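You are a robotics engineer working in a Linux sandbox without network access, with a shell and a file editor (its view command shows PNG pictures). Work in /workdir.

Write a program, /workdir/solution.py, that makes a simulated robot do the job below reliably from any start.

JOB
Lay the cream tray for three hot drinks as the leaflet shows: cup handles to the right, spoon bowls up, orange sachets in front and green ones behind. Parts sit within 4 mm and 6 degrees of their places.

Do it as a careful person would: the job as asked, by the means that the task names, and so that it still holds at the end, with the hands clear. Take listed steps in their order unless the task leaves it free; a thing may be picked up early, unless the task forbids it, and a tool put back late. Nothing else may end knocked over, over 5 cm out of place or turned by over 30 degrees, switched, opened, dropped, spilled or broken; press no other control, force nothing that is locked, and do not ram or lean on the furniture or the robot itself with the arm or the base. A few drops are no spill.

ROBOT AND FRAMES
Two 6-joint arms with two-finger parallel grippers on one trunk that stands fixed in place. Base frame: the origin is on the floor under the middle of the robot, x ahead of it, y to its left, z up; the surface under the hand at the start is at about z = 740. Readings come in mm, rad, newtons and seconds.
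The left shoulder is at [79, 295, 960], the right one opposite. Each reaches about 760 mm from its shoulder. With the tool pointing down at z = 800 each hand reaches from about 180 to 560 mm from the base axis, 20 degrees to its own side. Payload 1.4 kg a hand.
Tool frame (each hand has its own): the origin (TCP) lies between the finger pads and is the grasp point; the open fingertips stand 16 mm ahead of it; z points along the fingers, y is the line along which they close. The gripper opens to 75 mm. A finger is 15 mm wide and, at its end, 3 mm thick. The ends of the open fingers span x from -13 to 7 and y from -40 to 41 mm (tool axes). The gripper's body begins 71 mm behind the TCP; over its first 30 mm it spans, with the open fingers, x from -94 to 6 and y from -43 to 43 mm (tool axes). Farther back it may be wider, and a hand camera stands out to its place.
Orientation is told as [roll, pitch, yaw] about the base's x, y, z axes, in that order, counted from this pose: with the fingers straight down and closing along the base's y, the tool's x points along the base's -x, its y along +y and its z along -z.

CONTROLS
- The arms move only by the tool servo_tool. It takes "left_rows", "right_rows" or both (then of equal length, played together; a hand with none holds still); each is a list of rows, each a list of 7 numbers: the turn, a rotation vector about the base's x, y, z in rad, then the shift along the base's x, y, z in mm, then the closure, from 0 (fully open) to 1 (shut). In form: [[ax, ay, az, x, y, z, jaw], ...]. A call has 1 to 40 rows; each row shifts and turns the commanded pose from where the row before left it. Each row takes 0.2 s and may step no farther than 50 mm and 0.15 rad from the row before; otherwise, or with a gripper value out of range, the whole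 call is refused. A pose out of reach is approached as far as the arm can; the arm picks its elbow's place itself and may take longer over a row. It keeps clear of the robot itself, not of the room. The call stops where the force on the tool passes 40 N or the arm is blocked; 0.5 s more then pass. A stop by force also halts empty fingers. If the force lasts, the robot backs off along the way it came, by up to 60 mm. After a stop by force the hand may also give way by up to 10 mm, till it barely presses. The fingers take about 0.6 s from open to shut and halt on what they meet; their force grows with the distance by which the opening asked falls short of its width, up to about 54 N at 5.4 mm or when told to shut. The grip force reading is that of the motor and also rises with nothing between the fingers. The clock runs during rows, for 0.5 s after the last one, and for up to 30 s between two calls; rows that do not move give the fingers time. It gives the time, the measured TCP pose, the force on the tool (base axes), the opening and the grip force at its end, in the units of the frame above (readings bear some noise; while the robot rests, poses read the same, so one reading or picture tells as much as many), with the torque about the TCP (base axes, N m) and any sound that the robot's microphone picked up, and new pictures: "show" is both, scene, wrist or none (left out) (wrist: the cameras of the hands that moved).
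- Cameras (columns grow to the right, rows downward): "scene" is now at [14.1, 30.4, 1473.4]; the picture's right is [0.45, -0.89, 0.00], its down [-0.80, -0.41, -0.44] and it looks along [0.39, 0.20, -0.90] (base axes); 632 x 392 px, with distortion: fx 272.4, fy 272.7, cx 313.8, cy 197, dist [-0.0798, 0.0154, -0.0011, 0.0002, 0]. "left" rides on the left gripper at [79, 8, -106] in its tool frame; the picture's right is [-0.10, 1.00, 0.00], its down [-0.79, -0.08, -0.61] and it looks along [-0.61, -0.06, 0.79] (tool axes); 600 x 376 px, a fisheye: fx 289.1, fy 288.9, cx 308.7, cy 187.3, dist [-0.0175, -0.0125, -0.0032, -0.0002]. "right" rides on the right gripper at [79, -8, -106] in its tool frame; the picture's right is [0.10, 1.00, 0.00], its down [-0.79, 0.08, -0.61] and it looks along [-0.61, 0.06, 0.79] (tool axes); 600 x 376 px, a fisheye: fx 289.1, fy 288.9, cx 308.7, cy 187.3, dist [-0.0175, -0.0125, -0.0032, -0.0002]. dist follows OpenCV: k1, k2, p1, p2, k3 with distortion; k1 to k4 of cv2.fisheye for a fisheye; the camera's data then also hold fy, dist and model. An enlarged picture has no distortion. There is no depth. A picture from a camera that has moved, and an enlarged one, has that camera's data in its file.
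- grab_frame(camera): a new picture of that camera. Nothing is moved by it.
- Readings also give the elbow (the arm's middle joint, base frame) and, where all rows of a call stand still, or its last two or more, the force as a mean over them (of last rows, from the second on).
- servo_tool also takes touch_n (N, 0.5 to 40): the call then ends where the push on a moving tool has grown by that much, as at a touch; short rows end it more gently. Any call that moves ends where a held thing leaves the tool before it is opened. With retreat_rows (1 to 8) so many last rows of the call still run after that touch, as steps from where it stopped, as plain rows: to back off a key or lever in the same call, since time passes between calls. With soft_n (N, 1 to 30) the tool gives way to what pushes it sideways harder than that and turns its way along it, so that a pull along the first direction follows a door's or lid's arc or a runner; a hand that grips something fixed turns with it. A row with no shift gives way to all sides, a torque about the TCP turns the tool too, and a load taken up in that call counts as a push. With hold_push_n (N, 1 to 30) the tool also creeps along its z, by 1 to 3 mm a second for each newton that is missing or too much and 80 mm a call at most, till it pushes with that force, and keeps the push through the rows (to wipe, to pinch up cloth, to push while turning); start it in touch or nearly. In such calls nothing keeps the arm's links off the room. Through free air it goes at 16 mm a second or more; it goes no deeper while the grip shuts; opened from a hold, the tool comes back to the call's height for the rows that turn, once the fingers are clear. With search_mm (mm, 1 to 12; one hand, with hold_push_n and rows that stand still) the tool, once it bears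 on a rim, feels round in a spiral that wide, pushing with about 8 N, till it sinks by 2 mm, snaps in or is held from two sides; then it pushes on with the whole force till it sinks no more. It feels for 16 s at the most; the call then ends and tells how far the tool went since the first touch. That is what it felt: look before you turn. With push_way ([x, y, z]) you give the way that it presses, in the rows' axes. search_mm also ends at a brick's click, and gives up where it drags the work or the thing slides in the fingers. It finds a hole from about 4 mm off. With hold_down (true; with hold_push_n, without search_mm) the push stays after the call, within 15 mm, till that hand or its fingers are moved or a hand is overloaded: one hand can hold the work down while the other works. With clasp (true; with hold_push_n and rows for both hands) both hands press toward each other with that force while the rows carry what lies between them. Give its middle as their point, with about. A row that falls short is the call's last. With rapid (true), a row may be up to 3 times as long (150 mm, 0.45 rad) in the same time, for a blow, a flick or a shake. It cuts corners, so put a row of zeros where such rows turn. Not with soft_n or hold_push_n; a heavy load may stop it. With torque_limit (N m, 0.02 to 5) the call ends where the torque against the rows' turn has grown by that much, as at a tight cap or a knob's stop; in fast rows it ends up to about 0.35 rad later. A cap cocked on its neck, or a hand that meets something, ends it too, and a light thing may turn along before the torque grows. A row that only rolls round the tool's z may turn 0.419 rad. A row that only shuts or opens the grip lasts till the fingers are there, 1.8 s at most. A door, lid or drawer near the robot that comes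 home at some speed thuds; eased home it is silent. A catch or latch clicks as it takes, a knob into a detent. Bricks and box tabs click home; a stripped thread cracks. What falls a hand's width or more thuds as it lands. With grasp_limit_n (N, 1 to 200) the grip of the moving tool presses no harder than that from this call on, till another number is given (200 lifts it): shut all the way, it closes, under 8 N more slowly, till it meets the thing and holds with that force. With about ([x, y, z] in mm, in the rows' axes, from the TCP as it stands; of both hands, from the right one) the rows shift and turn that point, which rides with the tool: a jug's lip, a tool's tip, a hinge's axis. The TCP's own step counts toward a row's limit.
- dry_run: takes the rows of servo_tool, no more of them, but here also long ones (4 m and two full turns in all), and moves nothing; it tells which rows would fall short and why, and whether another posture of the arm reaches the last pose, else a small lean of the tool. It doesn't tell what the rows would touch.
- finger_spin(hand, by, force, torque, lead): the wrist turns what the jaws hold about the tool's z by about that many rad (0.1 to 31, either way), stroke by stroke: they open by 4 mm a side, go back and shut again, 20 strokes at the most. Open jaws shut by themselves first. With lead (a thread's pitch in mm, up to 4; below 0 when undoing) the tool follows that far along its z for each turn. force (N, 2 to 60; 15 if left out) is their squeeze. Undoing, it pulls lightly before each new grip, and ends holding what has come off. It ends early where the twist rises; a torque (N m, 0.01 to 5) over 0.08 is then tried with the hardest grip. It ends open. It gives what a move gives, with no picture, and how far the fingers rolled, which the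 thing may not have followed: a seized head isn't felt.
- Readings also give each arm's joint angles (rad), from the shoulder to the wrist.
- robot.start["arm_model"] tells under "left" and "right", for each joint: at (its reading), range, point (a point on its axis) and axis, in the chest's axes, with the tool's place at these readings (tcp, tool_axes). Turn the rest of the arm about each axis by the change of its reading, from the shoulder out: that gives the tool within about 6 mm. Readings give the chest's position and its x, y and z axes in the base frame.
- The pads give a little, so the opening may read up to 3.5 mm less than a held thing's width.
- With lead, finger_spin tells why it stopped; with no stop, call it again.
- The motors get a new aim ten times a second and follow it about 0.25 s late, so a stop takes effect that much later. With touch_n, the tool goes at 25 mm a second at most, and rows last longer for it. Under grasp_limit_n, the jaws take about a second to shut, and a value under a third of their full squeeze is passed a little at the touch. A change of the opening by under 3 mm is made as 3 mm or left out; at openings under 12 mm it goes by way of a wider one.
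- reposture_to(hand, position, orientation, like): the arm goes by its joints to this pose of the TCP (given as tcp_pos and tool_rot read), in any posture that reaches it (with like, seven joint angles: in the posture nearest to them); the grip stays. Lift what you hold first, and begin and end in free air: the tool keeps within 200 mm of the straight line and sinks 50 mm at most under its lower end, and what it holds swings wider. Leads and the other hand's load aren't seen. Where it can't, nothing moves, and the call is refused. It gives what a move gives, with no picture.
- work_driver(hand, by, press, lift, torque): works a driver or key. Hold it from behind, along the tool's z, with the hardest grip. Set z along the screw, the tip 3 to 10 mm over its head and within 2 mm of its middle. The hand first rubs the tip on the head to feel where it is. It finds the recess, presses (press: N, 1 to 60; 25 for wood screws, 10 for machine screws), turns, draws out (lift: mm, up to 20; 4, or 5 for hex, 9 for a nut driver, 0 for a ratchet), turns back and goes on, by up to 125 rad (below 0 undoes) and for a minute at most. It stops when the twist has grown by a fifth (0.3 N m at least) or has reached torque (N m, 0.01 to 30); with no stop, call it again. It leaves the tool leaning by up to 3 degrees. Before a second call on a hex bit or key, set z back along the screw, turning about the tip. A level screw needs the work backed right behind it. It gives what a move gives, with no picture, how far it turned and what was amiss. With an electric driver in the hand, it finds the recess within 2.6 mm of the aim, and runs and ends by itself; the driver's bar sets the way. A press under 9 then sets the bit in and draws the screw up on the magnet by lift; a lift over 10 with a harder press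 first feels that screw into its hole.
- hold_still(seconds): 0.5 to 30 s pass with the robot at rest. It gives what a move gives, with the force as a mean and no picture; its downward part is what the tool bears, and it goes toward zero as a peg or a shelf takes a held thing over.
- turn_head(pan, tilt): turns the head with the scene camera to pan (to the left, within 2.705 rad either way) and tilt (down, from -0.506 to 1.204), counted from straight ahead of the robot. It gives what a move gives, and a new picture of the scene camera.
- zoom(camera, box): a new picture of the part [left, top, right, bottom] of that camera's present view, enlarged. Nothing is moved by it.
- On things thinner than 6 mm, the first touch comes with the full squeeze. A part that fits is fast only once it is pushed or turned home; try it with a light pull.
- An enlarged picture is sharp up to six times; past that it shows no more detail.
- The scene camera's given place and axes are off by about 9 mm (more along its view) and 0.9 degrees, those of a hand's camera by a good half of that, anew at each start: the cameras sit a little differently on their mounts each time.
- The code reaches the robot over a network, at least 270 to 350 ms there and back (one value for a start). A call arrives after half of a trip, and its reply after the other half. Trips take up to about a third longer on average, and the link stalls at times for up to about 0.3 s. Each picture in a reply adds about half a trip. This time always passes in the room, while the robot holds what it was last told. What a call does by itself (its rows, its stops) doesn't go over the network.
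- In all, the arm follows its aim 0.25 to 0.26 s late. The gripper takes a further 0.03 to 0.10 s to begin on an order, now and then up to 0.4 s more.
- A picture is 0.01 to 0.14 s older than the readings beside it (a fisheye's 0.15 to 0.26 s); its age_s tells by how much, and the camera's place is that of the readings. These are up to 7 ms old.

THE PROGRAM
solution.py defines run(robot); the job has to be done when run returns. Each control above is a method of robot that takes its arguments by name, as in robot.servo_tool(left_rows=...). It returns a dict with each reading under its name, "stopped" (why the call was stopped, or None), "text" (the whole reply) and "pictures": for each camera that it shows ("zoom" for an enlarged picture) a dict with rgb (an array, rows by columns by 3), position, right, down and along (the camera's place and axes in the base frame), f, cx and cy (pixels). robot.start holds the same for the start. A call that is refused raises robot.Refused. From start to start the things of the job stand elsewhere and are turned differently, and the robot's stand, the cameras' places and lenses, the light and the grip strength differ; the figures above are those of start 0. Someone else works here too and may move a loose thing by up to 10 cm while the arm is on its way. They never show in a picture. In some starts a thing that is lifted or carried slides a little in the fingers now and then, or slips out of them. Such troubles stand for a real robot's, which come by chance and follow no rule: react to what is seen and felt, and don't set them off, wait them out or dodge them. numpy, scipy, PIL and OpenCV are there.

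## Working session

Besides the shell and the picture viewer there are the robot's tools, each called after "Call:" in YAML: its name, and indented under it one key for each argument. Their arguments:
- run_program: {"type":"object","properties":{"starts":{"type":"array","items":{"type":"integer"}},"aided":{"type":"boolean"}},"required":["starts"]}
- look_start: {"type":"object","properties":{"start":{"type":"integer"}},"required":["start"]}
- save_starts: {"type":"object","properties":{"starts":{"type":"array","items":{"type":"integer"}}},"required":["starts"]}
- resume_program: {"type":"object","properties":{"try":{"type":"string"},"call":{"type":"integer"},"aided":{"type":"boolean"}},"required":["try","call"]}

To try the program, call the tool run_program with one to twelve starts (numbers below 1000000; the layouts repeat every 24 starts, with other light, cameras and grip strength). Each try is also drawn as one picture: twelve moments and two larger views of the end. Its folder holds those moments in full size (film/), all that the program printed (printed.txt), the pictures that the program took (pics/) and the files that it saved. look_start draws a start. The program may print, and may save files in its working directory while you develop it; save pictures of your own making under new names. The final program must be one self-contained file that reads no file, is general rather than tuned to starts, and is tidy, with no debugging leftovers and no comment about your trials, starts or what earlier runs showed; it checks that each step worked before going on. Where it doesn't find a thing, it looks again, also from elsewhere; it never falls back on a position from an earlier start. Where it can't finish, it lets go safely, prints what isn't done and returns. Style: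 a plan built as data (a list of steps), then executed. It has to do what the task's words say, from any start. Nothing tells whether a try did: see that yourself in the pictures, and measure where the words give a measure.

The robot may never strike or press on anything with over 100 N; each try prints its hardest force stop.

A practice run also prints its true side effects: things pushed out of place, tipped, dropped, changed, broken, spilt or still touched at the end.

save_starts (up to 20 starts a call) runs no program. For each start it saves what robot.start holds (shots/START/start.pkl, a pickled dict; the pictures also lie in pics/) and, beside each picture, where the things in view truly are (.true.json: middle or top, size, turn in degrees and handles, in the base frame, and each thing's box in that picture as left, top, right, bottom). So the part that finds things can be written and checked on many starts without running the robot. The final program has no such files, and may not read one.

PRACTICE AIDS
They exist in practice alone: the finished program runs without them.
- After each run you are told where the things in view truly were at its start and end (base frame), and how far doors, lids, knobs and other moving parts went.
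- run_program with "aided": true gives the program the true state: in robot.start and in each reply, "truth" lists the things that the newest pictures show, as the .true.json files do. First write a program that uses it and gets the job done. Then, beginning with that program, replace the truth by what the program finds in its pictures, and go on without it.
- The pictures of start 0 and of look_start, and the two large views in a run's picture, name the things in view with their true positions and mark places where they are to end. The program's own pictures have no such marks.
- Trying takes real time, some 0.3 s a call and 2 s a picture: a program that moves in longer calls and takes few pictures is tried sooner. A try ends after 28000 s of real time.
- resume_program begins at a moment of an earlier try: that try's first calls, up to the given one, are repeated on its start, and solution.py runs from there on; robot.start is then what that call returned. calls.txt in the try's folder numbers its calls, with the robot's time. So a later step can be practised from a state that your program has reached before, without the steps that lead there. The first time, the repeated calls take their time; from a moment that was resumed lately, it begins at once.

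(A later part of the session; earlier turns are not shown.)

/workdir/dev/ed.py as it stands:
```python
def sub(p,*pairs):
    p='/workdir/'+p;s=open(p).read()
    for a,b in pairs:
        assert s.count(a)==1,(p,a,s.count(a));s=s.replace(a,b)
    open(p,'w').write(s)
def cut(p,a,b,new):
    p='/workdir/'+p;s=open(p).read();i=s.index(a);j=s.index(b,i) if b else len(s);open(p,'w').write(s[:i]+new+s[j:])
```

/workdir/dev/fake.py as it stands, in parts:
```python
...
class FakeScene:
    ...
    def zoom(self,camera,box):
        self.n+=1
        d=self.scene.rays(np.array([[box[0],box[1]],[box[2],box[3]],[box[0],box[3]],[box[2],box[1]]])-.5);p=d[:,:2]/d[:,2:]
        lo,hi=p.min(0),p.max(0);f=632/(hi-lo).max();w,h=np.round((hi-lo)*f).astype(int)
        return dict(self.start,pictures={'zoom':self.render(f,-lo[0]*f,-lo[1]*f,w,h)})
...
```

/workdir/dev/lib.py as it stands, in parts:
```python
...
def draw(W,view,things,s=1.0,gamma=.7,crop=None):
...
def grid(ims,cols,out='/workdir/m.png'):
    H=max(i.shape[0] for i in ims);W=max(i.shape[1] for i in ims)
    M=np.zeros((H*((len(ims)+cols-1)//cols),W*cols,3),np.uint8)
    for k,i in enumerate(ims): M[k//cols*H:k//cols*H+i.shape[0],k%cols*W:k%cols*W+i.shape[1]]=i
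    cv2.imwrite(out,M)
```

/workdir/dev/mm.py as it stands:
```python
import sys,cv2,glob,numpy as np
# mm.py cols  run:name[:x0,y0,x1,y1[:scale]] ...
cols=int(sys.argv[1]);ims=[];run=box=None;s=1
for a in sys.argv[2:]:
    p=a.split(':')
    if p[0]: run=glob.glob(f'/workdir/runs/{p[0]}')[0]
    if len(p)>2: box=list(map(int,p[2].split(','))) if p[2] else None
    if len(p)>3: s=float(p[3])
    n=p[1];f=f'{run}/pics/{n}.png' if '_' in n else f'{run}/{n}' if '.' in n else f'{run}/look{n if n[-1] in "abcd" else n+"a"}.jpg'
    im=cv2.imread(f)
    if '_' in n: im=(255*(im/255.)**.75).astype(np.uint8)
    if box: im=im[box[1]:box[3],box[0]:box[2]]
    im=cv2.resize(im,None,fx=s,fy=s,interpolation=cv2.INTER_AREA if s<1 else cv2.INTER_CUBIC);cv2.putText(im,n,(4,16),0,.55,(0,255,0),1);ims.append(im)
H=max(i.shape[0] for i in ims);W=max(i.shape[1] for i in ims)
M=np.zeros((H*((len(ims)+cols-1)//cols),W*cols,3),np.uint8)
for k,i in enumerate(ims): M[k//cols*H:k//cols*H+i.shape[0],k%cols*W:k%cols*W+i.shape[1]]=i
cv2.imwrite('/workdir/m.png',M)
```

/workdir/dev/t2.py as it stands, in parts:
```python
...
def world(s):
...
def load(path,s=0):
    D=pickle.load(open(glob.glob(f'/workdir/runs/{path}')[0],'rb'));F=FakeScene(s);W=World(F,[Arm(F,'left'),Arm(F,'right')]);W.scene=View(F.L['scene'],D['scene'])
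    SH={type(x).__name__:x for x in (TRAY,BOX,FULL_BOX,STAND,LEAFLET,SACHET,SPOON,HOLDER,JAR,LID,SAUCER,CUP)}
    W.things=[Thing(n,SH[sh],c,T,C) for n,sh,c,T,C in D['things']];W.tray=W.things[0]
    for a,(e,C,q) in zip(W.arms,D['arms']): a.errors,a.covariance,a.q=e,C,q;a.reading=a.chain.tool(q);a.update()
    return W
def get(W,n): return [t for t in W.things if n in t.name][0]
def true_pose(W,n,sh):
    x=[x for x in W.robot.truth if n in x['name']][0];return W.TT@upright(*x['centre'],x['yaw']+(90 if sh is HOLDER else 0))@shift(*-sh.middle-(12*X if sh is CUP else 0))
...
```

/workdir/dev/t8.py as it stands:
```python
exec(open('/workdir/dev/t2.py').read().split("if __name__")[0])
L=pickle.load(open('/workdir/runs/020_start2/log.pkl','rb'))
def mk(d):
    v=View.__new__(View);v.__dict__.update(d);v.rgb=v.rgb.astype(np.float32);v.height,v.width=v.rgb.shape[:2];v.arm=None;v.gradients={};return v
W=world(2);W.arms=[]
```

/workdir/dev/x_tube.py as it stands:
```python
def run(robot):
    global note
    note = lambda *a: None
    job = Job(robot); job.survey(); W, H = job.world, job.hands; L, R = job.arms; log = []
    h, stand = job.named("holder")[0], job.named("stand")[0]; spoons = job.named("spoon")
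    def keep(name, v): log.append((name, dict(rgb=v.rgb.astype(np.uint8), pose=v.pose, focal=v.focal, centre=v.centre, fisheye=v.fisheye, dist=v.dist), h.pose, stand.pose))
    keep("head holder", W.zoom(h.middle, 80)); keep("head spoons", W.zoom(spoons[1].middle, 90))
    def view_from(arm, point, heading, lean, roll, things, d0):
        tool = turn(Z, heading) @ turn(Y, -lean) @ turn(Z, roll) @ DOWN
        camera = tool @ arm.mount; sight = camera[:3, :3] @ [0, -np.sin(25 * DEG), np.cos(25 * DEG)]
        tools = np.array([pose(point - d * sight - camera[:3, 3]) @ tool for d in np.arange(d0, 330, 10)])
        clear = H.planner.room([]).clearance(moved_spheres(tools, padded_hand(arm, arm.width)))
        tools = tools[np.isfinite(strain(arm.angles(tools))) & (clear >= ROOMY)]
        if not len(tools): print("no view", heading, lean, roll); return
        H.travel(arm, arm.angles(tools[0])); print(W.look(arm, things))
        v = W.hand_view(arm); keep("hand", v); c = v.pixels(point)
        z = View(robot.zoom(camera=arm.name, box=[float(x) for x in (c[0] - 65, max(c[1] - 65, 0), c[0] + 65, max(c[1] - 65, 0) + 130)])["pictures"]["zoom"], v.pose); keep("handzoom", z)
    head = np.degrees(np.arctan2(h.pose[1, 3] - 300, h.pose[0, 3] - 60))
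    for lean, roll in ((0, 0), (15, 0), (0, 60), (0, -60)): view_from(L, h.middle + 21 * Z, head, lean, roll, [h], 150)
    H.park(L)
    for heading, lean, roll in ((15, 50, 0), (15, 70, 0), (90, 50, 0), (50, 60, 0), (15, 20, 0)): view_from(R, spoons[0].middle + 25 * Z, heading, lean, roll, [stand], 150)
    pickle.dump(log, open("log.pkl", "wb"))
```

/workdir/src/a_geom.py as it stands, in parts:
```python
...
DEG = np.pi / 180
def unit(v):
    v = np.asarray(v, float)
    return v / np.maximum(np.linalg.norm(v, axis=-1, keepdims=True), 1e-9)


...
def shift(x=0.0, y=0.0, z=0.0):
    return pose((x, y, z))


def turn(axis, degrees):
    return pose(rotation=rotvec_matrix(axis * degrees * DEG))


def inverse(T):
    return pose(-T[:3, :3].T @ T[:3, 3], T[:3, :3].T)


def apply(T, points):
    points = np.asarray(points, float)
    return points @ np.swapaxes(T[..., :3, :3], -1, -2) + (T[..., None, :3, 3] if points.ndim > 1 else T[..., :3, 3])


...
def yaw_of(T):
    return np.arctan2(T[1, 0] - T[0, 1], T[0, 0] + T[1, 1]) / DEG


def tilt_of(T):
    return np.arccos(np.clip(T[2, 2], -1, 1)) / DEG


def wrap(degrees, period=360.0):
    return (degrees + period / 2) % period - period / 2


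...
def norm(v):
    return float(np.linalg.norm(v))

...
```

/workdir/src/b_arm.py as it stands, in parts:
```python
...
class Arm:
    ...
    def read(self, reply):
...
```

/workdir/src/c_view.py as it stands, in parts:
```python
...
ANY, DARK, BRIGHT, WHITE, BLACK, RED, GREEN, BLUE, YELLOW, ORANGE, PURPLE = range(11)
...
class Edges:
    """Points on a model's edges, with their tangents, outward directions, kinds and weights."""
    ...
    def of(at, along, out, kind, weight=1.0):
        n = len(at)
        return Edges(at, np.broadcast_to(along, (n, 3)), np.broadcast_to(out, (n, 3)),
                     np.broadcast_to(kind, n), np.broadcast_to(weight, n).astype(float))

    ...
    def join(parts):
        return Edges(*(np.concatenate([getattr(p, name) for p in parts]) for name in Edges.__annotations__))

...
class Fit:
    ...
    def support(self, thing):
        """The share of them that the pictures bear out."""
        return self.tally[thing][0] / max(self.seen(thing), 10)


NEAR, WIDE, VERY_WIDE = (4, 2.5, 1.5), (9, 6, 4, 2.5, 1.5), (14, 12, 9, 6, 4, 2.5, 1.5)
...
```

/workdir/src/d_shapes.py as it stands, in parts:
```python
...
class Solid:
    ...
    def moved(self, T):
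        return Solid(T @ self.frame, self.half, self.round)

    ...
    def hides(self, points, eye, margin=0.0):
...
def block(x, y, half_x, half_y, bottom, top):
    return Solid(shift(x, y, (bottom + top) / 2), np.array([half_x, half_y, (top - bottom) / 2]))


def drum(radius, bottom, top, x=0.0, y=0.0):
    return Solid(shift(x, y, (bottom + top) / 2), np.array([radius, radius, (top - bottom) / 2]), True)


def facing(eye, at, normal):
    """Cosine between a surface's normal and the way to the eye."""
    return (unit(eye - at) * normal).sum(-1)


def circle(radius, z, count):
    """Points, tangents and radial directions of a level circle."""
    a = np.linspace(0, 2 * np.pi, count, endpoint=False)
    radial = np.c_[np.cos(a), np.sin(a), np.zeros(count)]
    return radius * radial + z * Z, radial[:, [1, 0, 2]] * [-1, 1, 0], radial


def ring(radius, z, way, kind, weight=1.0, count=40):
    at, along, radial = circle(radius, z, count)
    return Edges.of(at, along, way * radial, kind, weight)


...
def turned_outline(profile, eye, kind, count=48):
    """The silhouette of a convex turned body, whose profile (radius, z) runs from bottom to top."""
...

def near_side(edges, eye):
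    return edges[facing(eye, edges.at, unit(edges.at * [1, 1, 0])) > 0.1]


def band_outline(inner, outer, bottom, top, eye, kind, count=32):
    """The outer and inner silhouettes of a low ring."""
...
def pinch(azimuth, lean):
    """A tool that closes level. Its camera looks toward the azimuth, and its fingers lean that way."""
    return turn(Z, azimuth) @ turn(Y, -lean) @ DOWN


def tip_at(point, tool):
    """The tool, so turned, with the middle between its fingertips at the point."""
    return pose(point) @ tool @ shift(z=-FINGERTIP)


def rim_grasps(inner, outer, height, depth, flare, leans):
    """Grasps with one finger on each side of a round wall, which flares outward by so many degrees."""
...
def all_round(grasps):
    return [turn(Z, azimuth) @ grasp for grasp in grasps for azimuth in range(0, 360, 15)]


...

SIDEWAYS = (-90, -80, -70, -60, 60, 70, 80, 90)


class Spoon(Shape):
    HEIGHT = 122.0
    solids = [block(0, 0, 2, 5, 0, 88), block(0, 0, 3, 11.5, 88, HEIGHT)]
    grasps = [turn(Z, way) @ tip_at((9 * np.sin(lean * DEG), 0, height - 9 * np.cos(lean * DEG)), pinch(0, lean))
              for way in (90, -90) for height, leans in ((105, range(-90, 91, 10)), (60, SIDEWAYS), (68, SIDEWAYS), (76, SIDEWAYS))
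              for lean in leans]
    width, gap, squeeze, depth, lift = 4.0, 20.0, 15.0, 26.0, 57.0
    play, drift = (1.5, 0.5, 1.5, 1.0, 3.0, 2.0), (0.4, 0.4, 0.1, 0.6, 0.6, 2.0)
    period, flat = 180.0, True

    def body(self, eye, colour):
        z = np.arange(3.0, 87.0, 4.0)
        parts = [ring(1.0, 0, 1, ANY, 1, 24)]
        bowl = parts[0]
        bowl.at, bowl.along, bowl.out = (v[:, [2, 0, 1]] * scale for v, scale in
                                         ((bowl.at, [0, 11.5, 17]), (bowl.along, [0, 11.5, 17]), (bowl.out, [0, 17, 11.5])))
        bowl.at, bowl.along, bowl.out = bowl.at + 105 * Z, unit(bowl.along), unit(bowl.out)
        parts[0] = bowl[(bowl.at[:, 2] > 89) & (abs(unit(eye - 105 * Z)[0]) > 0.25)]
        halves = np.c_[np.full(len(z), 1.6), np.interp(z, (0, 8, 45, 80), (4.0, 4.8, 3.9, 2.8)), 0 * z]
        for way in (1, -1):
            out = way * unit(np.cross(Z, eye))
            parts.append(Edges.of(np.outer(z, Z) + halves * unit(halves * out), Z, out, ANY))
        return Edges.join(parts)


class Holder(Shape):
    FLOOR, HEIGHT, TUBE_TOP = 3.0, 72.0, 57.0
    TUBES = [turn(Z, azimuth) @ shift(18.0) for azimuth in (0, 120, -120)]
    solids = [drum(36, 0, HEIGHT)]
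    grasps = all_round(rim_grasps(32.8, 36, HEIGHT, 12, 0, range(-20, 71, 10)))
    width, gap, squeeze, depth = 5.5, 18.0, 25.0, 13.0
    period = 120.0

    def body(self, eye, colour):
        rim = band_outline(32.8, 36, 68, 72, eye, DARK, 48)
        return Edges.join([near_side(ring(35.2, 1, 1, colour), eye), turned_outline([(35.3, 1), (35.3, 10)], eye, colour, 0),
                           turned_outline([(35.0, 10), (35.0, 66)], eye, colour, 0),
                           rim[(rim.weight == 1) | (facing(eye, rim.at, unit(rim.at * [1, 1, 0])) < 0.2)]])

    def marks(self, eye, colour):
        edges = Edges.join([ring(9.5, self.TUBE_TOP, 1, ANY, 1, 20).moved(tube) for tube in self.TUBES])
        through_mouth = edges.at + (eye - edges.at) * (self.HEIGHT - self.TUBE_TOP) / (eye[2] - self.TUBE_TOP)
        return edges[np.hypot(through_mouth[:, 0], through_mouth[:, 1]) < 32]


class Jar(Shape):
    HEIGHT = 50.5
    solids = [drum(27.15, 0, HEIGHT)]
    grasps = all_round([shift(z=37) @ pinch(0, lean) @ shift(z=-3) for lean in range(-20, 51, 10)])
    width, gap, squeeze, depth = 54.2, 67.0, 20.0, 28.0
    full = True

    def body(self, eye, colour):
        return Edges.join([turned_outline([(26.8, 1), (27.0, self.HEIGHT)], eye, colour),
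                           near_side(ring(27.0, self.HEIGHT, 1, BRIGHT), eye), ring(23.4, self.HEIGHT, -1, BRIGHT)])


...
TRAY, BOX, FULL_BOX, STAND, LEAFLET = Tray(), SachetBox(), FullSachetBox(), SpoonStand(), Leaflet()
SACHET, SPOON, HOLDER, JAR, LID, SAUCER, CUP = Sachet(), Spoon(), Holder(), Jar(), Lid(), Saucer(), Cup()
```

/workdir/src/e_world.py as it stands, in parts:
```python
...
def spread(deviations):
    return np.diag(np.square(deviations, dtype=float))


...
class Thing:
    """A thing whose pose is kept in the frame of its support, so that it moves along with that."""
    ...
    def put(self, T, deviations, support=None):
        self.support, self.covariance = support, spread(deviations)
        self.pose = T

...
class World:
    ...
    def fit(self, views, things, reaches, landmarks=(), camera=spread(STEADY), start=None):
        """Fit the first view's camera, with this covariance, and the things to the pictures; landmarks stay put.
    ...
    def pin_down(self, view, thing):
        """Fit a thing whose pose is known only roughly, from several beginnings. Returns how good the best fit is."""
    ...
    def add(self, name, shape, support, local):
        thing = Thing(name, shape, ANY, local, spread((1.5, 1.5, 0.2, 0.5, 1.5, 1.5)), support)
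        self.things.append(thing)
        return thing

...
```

View /workdir/m.png

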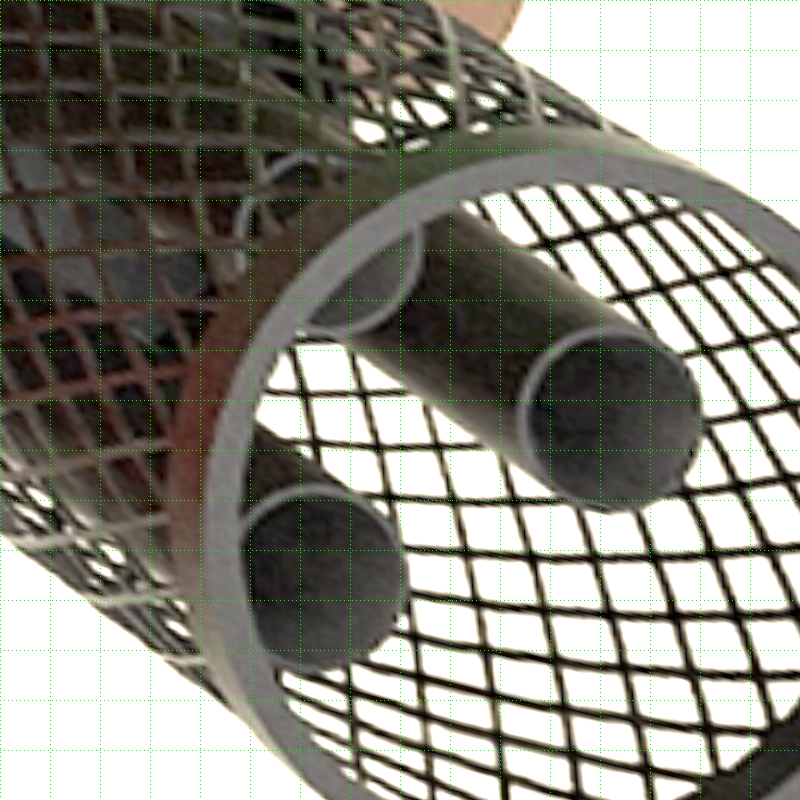

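```bash
cd /workdir; cat dev/fake.py dev/t1.py; cat > dev/e.py <<'E'
from ed import *
cut('src/d_shapes.py','class Holder(Shape):','class Jar(Shape):','''class Holder(Shape):
    FLOOR, HEIGHT, TUBE_TOP = 3.0, 72.0, 55.8
    TUBES = [turn(Z, azimuth) @ shift(19.0) for azimuth in (0, 120, -120)]
    solids = [drum(36, 0, HEIGHT)]
    grasps = all_round(rim_grasps(32.8, 36, HEIGHT, 12, 0, range(-20, 71, 10)))
    width, gap, squeeze, depth = 5.5, 18.0, 25.0, 13.0
    period, drift = 120.0, (0.4, 0.4, 0.3, 0.2, 0.2, 2.0)

    def body(self, eye, colour):
        rim = band_outline(32.8, 36, 68, 72, eye, DARK, 48)
        return Edges.join([near_side(ring(35.2, 1, 1, colour), eye), turned_outline([(35.3, 1), (35.3, 10)], eye, colour, 0),
                           turned_outline([(35.0, 10), (35.0, 66)], eye, colour, 0),
                           rim[(rim.weight == 1) | (facing(eye, rim.at, unit(rim.at * [1, 1, 0])) < 0.2)]])

    def marks(self, eye, colour):
        parts = []
        for tube in self.TUBES:
            near = apply(inverse(tube), eye)
            parts += [part.moved(tube) for part in (
                ring(9.4, self.TUBE_TOP, 1, ANY, 1, 28), near_side(ring(8.4, self.TUBE_TOP, -1, BRIGHT, 1, 28), near),
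                turned_outline([(9.4, 30), (9.4, self.TUBE_TOP)], near, DARK, 0))]
        edges = Edges.join(parts)
        mouth = edges.at + (eye - edges.at) * (self.HEIGHT - edges.at[:, 2:]) / (eye[2] - edges.at[:, 2:])
        behind = [drum(9.0, 0, self.TUBE_TOP - 0.5).moved(tube).hides(edges.at, eye) for tube in self.TUBES]
        return edges[(np.hypot(mouth[:, 0], mouth[:, 1]) < 32) & ~np.any(behind, axis=0)]


''')
E
cd dev; python3 e.py; cd ..; cat > /tmp/v.py <<'E'
exec(open('/workdir/dev/t2.py').read().split("if __name__")[0])
ims=[]
for s in range(24):
    W=world(s);t=get(W,'holder');tp=true_pose(W,'holder',HOLDER);o=[wrap(yaw_of(t.pose)-yaw_of(tp),120)]
    for rad in (165,100):
        v=W.zoom(t.middle,rad);T0=t.pose;q=W.pin_down(v,t);o+=[wrap(yaw_of(t.pose)-yaw_of(tp),120),q]
        if rad==100: ims.append(draw(W,v,[t],1,crop=(t.middle,120)))
        t.pose=T0
    print(s,np.array(o),tilt_of(tp))
grid(ims,6)
E
python3 /tmp/v.py
```

```text
# offline stand-in for the scene camera: zooms are resampled from survey tiles
def survey_path(s):
    for d in sorted(glob.glob(f'/workdir/runs/*_start{s}/log.pkl'),reverse=True):
        if os.path.basename(os.path.dirname(d))[:3] in SURVEY_RUNS: return d
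SURVEY_RUNS=('010','011','012')
class FakeScene:
    def __init__(self,s):
        self.L=pickle.load(open(survey_path(s),'rb'));self.scene=View(self.L['scene']);self.tiles=[View(t) for t in self.L['tiles']]
        self.start=dict(self.L['reply'],pictures={'scene':self.L['scene']});self.truth=self.L['truth'];self.n=0
    def render(self,f,cx,cy,w,h):
        v,u=np.mgrid[:h,:w];P=np.stack([(u+.5-cx)/f,(v+.5-cy)/f,np.ones((h,w))],-1)*100
        out=self.scene.sample(self.scene.project(P))
        for t in self.tiles:
            uv=t.project(P);ok=t.shows(uv,1)
            if ok.any():
                im=t.rgb if f>.7*t.focal[0] else cv2.GaussianBlur(t.rgb,(0,0),.4*t.focal[0]/f)
                out[ok]=t.sample(uv[ok],im)
        return dict(self.L['tiles'][0],rgb=out.astype(np.uint8),f=f,cx=cx,cy=cy)
    def zoom(self,camera,box):
        self.n+=1
        d=self.scene.rays(np.array([[box[0],box[1]],[box[2],box[3]],[box[0],box[3]],[box[2],box[1]]])-.5);p=d[:,:2]/d[:,2:]
        lo,hi=p.min(0),p.max(0);f=632/(hi-lo).max();w,h=np.round((hi-lo)*f).astype(int)
        return dict(self.start,pictures={'zoom':self.render(f,-lo[0]*f,-lo[1]*f,w,h)})
    def grab_frame(self,camera): return self.start
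    def turn_head(self,pan,tilt): return self.start
exec(open('/workdir/dev/lib.py').read())
N=[]
def note(*a):N.append(a)
for s in map(int,sys.argv[1:]):
    F=FakeScene(s);W=World(F,[Arm(F,'left'),Arm(F,'right')]);t0=time.time()
    W.find_tray();tr=F.truth[0];TT=upright(*tr['centre'][:2],749,tr['yaw']+90)@inverse(W.tray.pose)
    views=W.overview();out=[]
    L=[('box',FULL_BOX,WHITE),('stand',STAND,ANY)]+[(c+' cup',CUP,COLOURS[c]) for c in('red','green','blue')]+[(c+' saucer',SAUCER,COLOURS[c]) for c in('red','green','blue')]+[('holder',HOLDER,BLACK)]+[(c+' '+n,sh,COLOURS[c]) for n,sh in(('jar',JAR),('lid',LID)) for c in('yellow','white')]+[('leaflet',LEAFLET,ANY)]
    for n,sh,c in L:
        t=Thing(n,sh,c);N.clear();ok=W.search(t,views) if sh is not LEAFLET else W.search(t,[W.zoom(apply(W.tray.pose,[250,0,110]),400)],W.tray.pose[:2,3]+[[120,-100],[300,100]])
        if not ok or len(N)>1 or N[0][-1]<.7: out.append(n+' '+' '.join(f'{x[4]}' for x in N))
        if ok and sh is LEAFLET and 0: out.append('leaf %s %d'%(np.round(t.pose[:2,3]-W.tray.pose[:2,3]),yaw_of(t.pose)))
        if not ok: out.append(n.upper()+' NOT FOUND');continue
        if sh is FULL_BOX: out.append('%.1f'%min(W.find_sachets(t))+''.join(x.name[0] for x in W.things[-6:])+'%.1f'%min(x[1] for x in N[-6:]))
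        if sh is STAND: out.append('%.1f'%min(W.find_spoons(t)))
        tt=[x for x in F.truth if n in x['name']];P=TT@t.pose
        if tt:
            e=apply(P,sh.middle+(12*X if sh is CUP else 0))-tt[0]['centre'];dy=wrap(yaw_of(P)-tt[0]['yaw']-(90 if sh is HOLDER else 0),sh.period) if sh.period else 0;dt=tilt_of(P)-tt[0]['tilt']
            if norm(e)>8 or abs(dy)>4 or abs(dt)>3: out.append(f'{n} {np.round(e)} dyaw {dy:.0f} tilt {tilt_of(P):.0f}/{tt[0]["tilt"]}')
    print(s,round(time.time()-t0),'; '.join(out),flush=True)
    pickle.dump(([(t.name,type(t.shape).__name__,t.colour,t.pose) for t in W.things],W.scene.pose),open(f'/workdir/dev/cache/w{s}.pkl','wb'))
    cv2.imwrite(f'/workdir/dev/cache/w{s}.png',np.hstack([draw(W,v,W.things) for v in views]))
0 [-0.39 -0.5   0.79  0.38  0.62] 0.00028387171307713103
1 [ 0.64 -0.48  0.81 -0.2   0.62] 0.00027606609456592323
2 [-2.29 -0.22  0.86 -0.28  0.73] 0.00042621950432539783
3 [-3.88  0.75  0.79  0.79  0.63] 9.934638697264907e-05
4 [1.15 0.36 0.86 0.72 0.69] 0.0004256487635733808
5 [-3.18 -0.73  0.76 -0.78  0.59] 0.00010367638838228543
6 [4.36 0.65 0.81 0.39 0.7 ] 0.0001244724677455552
7 [-1.55 -0.58  0.84 -0.29  0.72] 0.0001933566417997481
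8 [ 2.18 -0.13  0.82  0.47  0.63] 0.00036254932672104214
9 [4.46 1.18 0.8  0.88 0.69] 0.0002842989324435535
10 [-1.37 -0.06  0.79 -0.28  0.66] 0.0001624302959605872
11 [-3.08 -0.74  0.84 -1.36  0.66] 0.0003198154483864126
12 [ 0.55 -0.5   0.86 -0.65  0.73] 0.0006485117598980236
13 [2.39 0.02 0.75 0.28 0.65] 0.0001591297576904126
14 [ 5.24 -0.35  0.83 -0.02  0.67] 0.0003656205270835481
15 [ 4.1  -1.8   0.73 -1.33  0.71] 0.000486623267378618
16 [ 1.82 -0.03  0.77  0.44  0.62] 0.00012520525754083128
17 [ 3.38 -0.4   0.79 -0.34  0.67] 0.00038617570344660185
18 [2.91 0.78 0.8  1.52 0.63] 0.00016747026331943892
19 [ 2.99 -0.28  0.83  0.74  0.67] 5.294773481957439e-05
20 [4.35 0.12 0.83 0.65 0.67] 0.00017455025835774607
21 [-3.78 -0.67  0.83 -0.68  0.7 ] 0.00040265815319775333
22 [-5.97  0.1   0.77  0.35  0.67] 0.00039791622713594726
23 [1.86 0.15 0.84 0.28 0.72] 0.00047363280594138685
```

```bash
cd /workdir; cat > /tmp/v.py <<'E'
exec(open('/workdir/dev/t8.py').read())
ims=[(255*(v['rgb'][...,::-1]/255.)**.7).astype(np.uint8) for n,v,h,s in L if n=='handzoom']
v=L[4][1];ims.append((255*(v['rgb'][...,::-1]/255.)**.7).astype(np.uint8))
grid(ims,3)
E
python3 /tmp/v.py
```

```text
(no output)
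```

View /workdir/m.png

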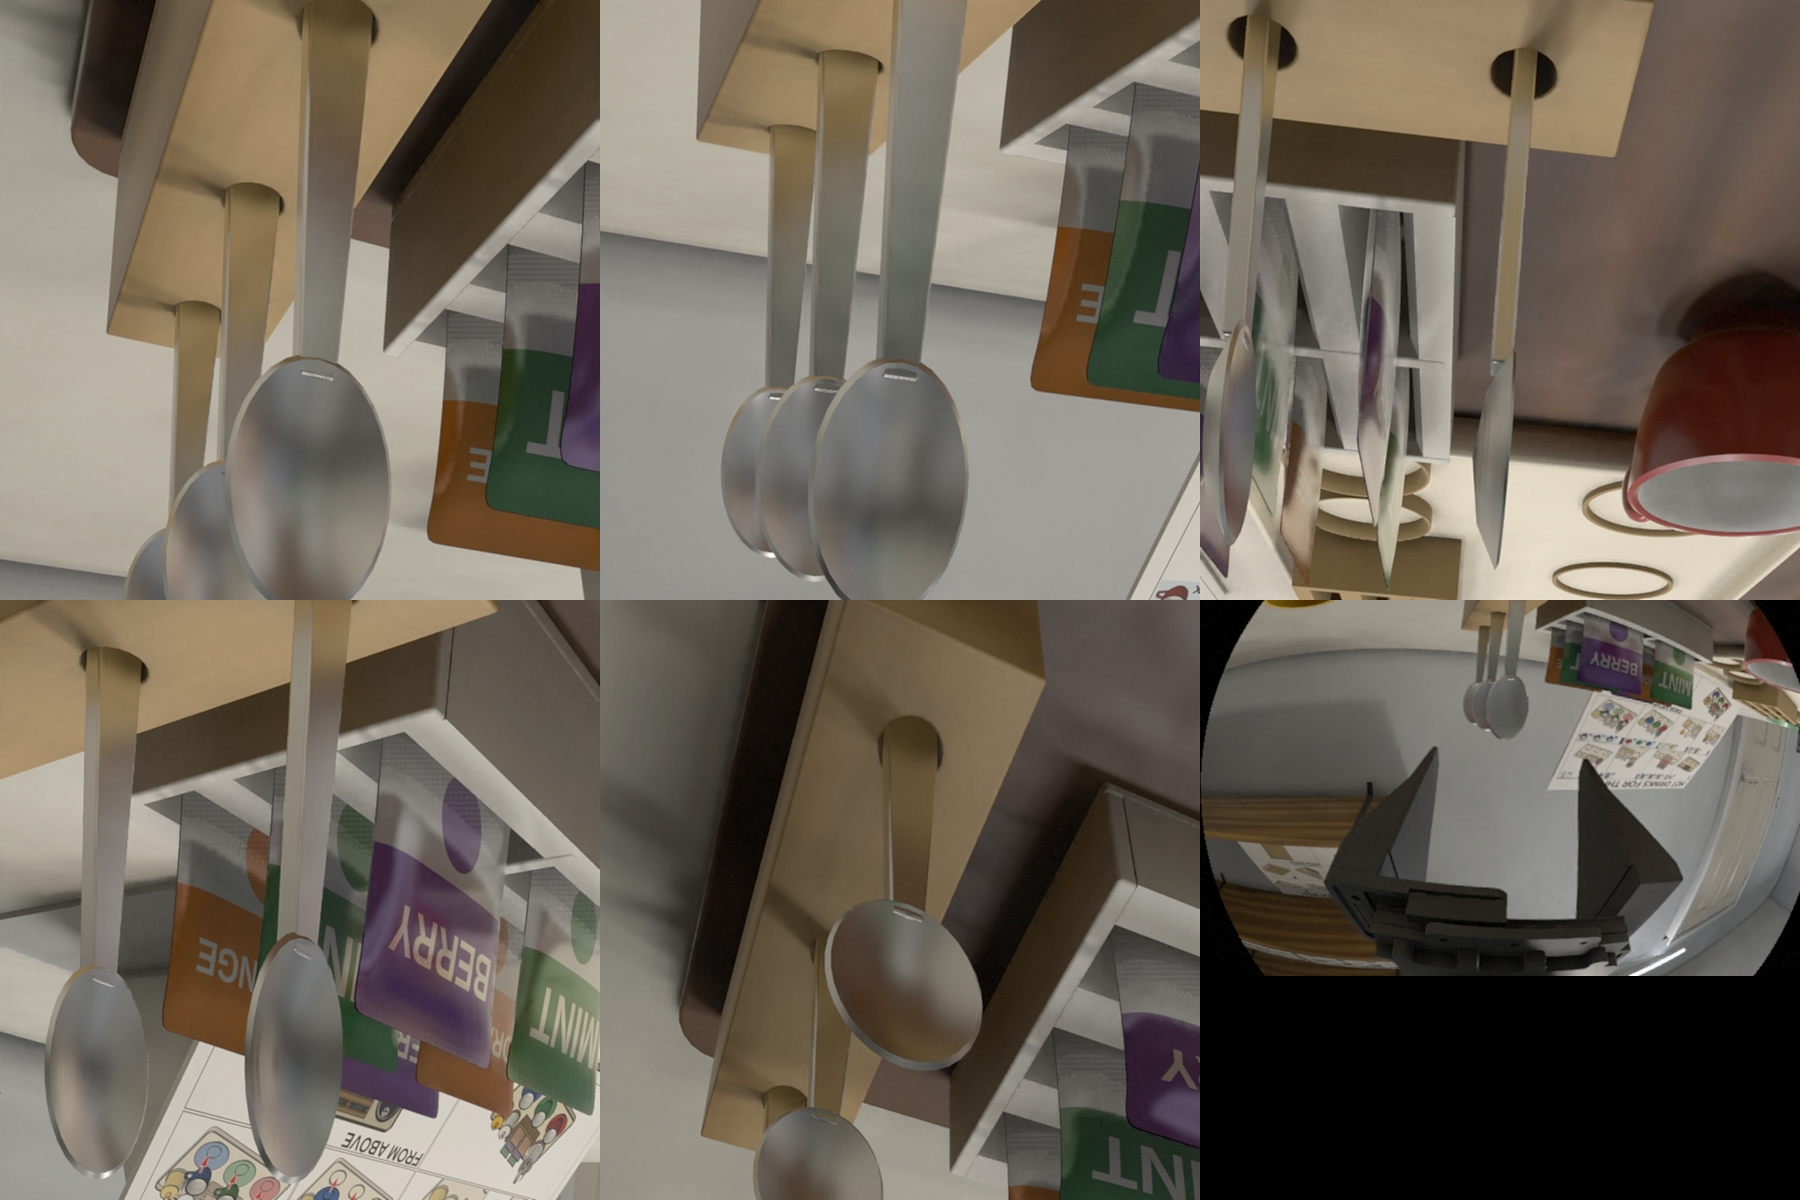

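```bash
cd /workdir; cd dev; python3 - <<'E'
E
cd ..; ls runs | head -30; ls runs/001*/pics runs/002*/pics runs/003*/pics | grep png | head -60; python3 - <<'E'
import json,glob
d=json.load(open(glob.glob('/workdir/shots/0/pics/*scene.true.json')[0]))
L=d if isinstance(d,list) else list(d.values())[0]
for x in L:
    if 'spoon' in x['name'] or 'holder' in x['name']: print(x)
E
```

```text
003_start1
004_start1
005_start1
006_start1
007_start14
007_start18
007_start6
008_start1
009_start1
009_start6
010_start0
010_start2
010_start3
010_start7
011_start1
011_start10
011_start11
011_start12
011_start3
011_start4
011_start5
011_start6
011_start7
011_start8
011_start9
012_start13
012_start14
012_start15
012_start16
012_start17
000_left.png
000_right.png
000_scene.png
001_scene.png
002_zoom.png
003_zoom.png
004_zoom.png
005_zoom.png
006_zoom.pngls: cannot access 'runs/001*/pics': No such file or directory
ls: cannot access 'runs/002*/pics': No such file or directory
Traceback (most recent call last):
  File "<stdin>", line 4, in <module>
TypeError: 'float' object is not iterable
```

```bash
cd /workdir; python3 - <<'E'
import json,glob
d=json.load(open(glob.glob('/workdir/shots/0/pics/*scene.true.json')[0]))
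for k,v in d.items():
    if isinstance(v,list):
        for x in v:
            if isinstance(x,dict) and ('spoon' in x['name'] or 'holder' in x['name']): print(x)
    else: print(k,v)
E
ls runs/004_start1/pics runs/005_start1/pics | grep png | tr '\n' ' '; python3 dev/mm.py 3 003_start1:002_zoom :003_zoom :004_zoom :005_zoom :006_zoom
```

```text
time_s 0.0
{'name': 'small mesh holder', 'centre': [594.0, 785.0, 776.0], 'size': [72.0, 72.0, 72.0], 'yaw': 174.0, 'tilt': 0, 'foot_top_z': [740.0, 812.0]}
{'name': 'little spoon', 'centre': [443.0, -162.0, 814.0], 'size': [23.0, 5.0, 122.0], 'yaw': -90.0, 'tilt': 0, 'foot_top_z': [753.0, 875.0], 'box': [446, 193, 465, 208]}
{'name': 'little spoon', 'centre': [485.0, -162.0, 814.0], 'size': [23.0, 5.0, 122.0], 'yaw': -90.0, 'tilt': 0, 'foot_top_z': [753.0, 875.0], 'box': [450, 179, 468, 195]}
{'name': 'little spoon', 'centre': [527.0, -162.0, 814.0], 'size': [23.0, 5.0, 122.0], 'yaw': -90.0, 'tilt': 0, 'foot_top_z': [753.0, 875.0], 'box': [454, 166, 473, 183]}
000_left.png 000_right.png 000_scene.png 003_scene.png 004_zoom.png 005_zoom.png 006_zoom.png 007_zoom.png 008_zoom.png 009_zoom.png 010_zoom.png 011_zoom.png 012_zoom.png 014_zoom.png 015_zoom.png 016_left.png 017_left.png 019_left.png 020_left.png 022_zoom.png 023_left.png 024_left.png 026_right.png 027_zoom.png 028_zoom.png 029_right.png 032_right.png 000_left.png 000_right.png 000_scene.png 002_left.png 003_left.png 005_zoom.png 006_zoom.png 007_zoom.png 008_zoom.png 009_left.png 010_zoom.png 012_zoom.png 
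```

View /workdir/m.png

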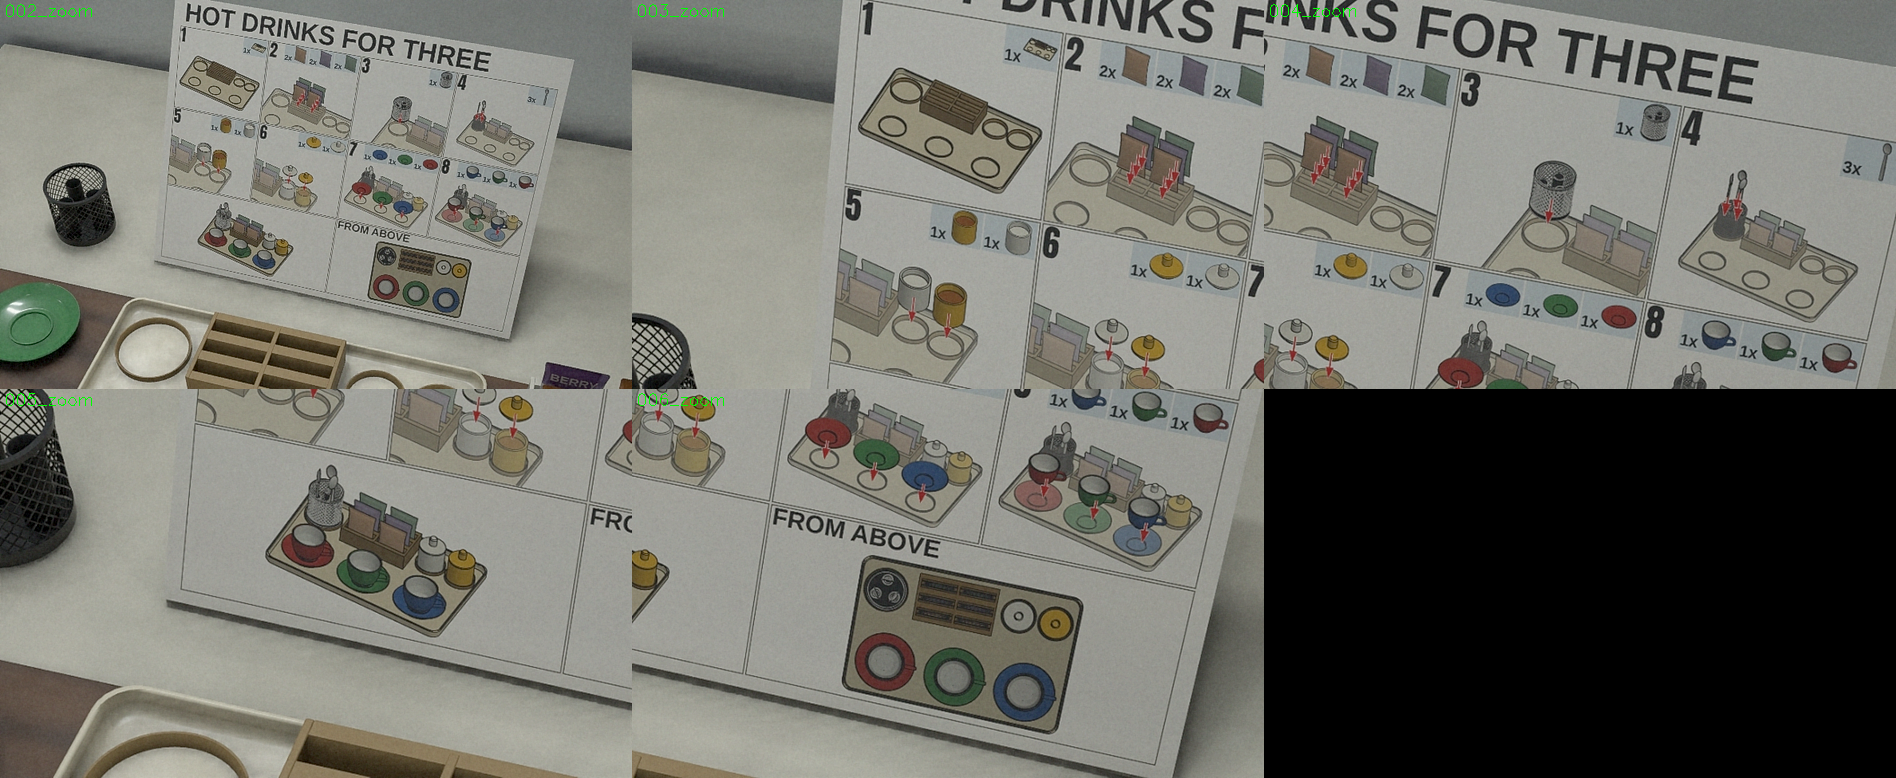

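```bash
cd /workdir; cat > dev/e.py <<'E'
from ed import *
sub('src/d_shapes.py',('''def near_side(edges, eye):''','''def hull_outline(points, eye, kind, spacing):
    """The silhouette of the convex hull of these points."""
    sight = unit(points.mean(0) - eye)
    plane = np.linalg.svd(sight[None])[2][1:]
    flat = (points - eye) @ plane.T / ((points - eye) @ sight)[:, None] * norm(points.mean(0) - eye)
    order = cv2.convexHull(flat.astype(np.float32), returnPoints=False).ravel()
    order = np.r_[order, order[0]]
    marks = np.r_[0, np.cumsum(np.linalg.norm(np.diff(flat[order], axis=0), axis=1))]
    s = np.linspace(0, marks[-1], int(marks[-1] / spacing) + 4, endpoint=False)
    at, before, after = (np.array([np.interp(s + d, marks[:-1], c, period=marks[-1]) for c in points[order[:-1]].T]).T
                         for d in (0, -0.5, 0.5))
    out = unit(np.cross(after - before, sight))
    return Edges.of(at, unit(after - before), out * np.sign((out * (at - points.mean(0))).sum(1, keepdims=True)), kind)


def near_side(edges, eye):'''))
cut('src/d_shapes.py','SIDEWAYS = (-90','class Holder(Shape):','''class Spoon(Shape):
    """The hollow of its bowl faces along -x."""
    HEIGHT = 122.0
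    BOWL = np.vstack([(x, 0, 105) + circle(size, 0, 32)[0][:, [2, 0, 1]] * (0, 11.5, 17)
                      for x, size in ((-2.3, 1), (-1.2, 1), (1.0, 0.72), (2.4, 0.3))])
    HANDLE = np.array([(x, s * y, z) for x, s in product((-1.6, 1.6), (1, -1))
                       for y, z in ((2.0, 0), (4.0, 2), (4.8, 6), (4.6, 40), (2.8, 89))])
    solids = [block(0, 0, 2, 5, 0, 88), block(0, 0, 3, 11.5, 88, HEIGHT)]
    grasps = [turn(Z, way) @ tip_at((8 * np.sin(lean * DEG), 0, height - 8 * np.cos(lean * DEG)), pinch(0, lean))
              for ways, heights, leans in (((90, -90), [106], range(-90, 91, 10)),
                                           ((90, -90, 0, 180), (58, 67, 76), (-105, -90, -75, -60, -50, 75, 90, 105)))
              for way, height, lean in product(ways, heights, leans)]
    width, gap, squeeze, depth, lift = 5.0, 20.0, 15.0, 22.0, 57.0
    play, drift = (1.5, 0.5, 1.5, 1.0, 3.0, 2.0), (0.4, 0.4, 0.1, 0.6, 0.6, 2.0)
    period, flat, slim = 360.0, True, True

    def body(self, eye, colour):
        bowl, handle = hull_outline(self.BOWL, eye, ANY, 3.0), hull_outline(self.HANDLE, eye, ANY, 4.0)
        behind_bowl = block(0, 0, 2.3, 9, 89, 120).hides(handle.at, eye)
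        return Edges.join([bowl[bowl.at[:, 2] > 89], handle[(handle.at[:, 2] < 87) & ~behind_bowl]])


''')
E
cd dev; python3 e.py; cd ..; cat > /tmp/v.py <<'E'
exec(open('/workdir/dev/t8.py').read())
ims=[]
for n,d,h,s in L:
    if n not in('handzoom','head spoons'): continue
    v=mk(d);st=Thing('stand',STAND);st.put(s,(1,1,.3,.1,.1,.5));W.things=[st]
    sp=[W.add('spoon',SPOON,st,shift(x,0,4)) for x in STAND.HOLES]
    for t in sp: t.covariance=spread((.3,.3,.1,.3,.3,3))
    f=W.fit([v],[st,*sp],VERY_WIDE);print(f.x[6:].reshape(-1,6),[round(f.support(t),2) for t in sp])
    ims.append(draw(W,v,W.things,1))
grid(ims,3)
E
python3 /tmp/v.py
```

```text
[[ 0.32  0.08  0.03 -0.02  0.04  0.1 ]
 [ 0.06 -0.03  0.01  0.    0.17  0.38]
 [ 0.07 -0.02  0.01 -0.01  0.15  0.77]
 [ 0.05 -0.    0.   -0.04  0.11  1.66]] [np.float64(0.82), np.float64(0.9), np.float64(1.0)]
[[-0.07 -0.02 -0.06  0.01  0.01 -0.04]
 [ 0.06  0.02  0.01  0.07  0.14 -0.91]
 [-0.02  0.01 -0.01  0.01 -0.02  1.19]
 [-0.02  0.03 -0.01  0.02 -0.03  0.45]] [np.float64(0.75), np.float64(0.89), np.float64(1.0)]
[[ 0.36 -0.29 -0.14 -0.    0.    0.11]
 [ 0.03 -0.03 -0.    0.07  0.05 -1.38]
 [ 0.02 -0.03 -0.   -0.    0.01  0.73]
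 [-0.   -0.01 -0.    0.05 -0.    0.75]] [np.float64(0.68), np.float64(0.81), np.float64(0.84)]
[[-0.18 -0.42  0.02  0.    0.04 -0.01]
 [-0.07  0.02  0.01 -0.05  0.19  0.57]
 [ 0.05 -0.01 -0.    0.03  0.16 -1.2 ]
 [ 0.    0.    0.    0.    0.    0.  ]] [np.float64(0.82), np.float64(0.53), np.float64(0.0)]
[[ 0.13 -0.29  0.02  0.02  0.02 -0.07]
 [-0.04  0.03  0.    0.08  0.12 -2.09]
 [-0.03  0.05  0.01  0.03  0.06 -1.71]
 [ 0.    0.    0.    0.    0.    0.  ]] [np.float64(0.91), np.float64(0.87), np.float64(0.0)]
[[ 0.12 -0.12  0.04 -0.01  0.01 -0.04]
 [ 0.05  0.    0.   -0.05  0.05 -1.65]
 [ 0.08  0.02  0.01 -0.09  0.12 -1.02]
 [-0.   -0.   -0.   -0.   -0.   -0.  ]] [np.float64(0.79), np.float64(0.89), np.float64(0.0)]
```

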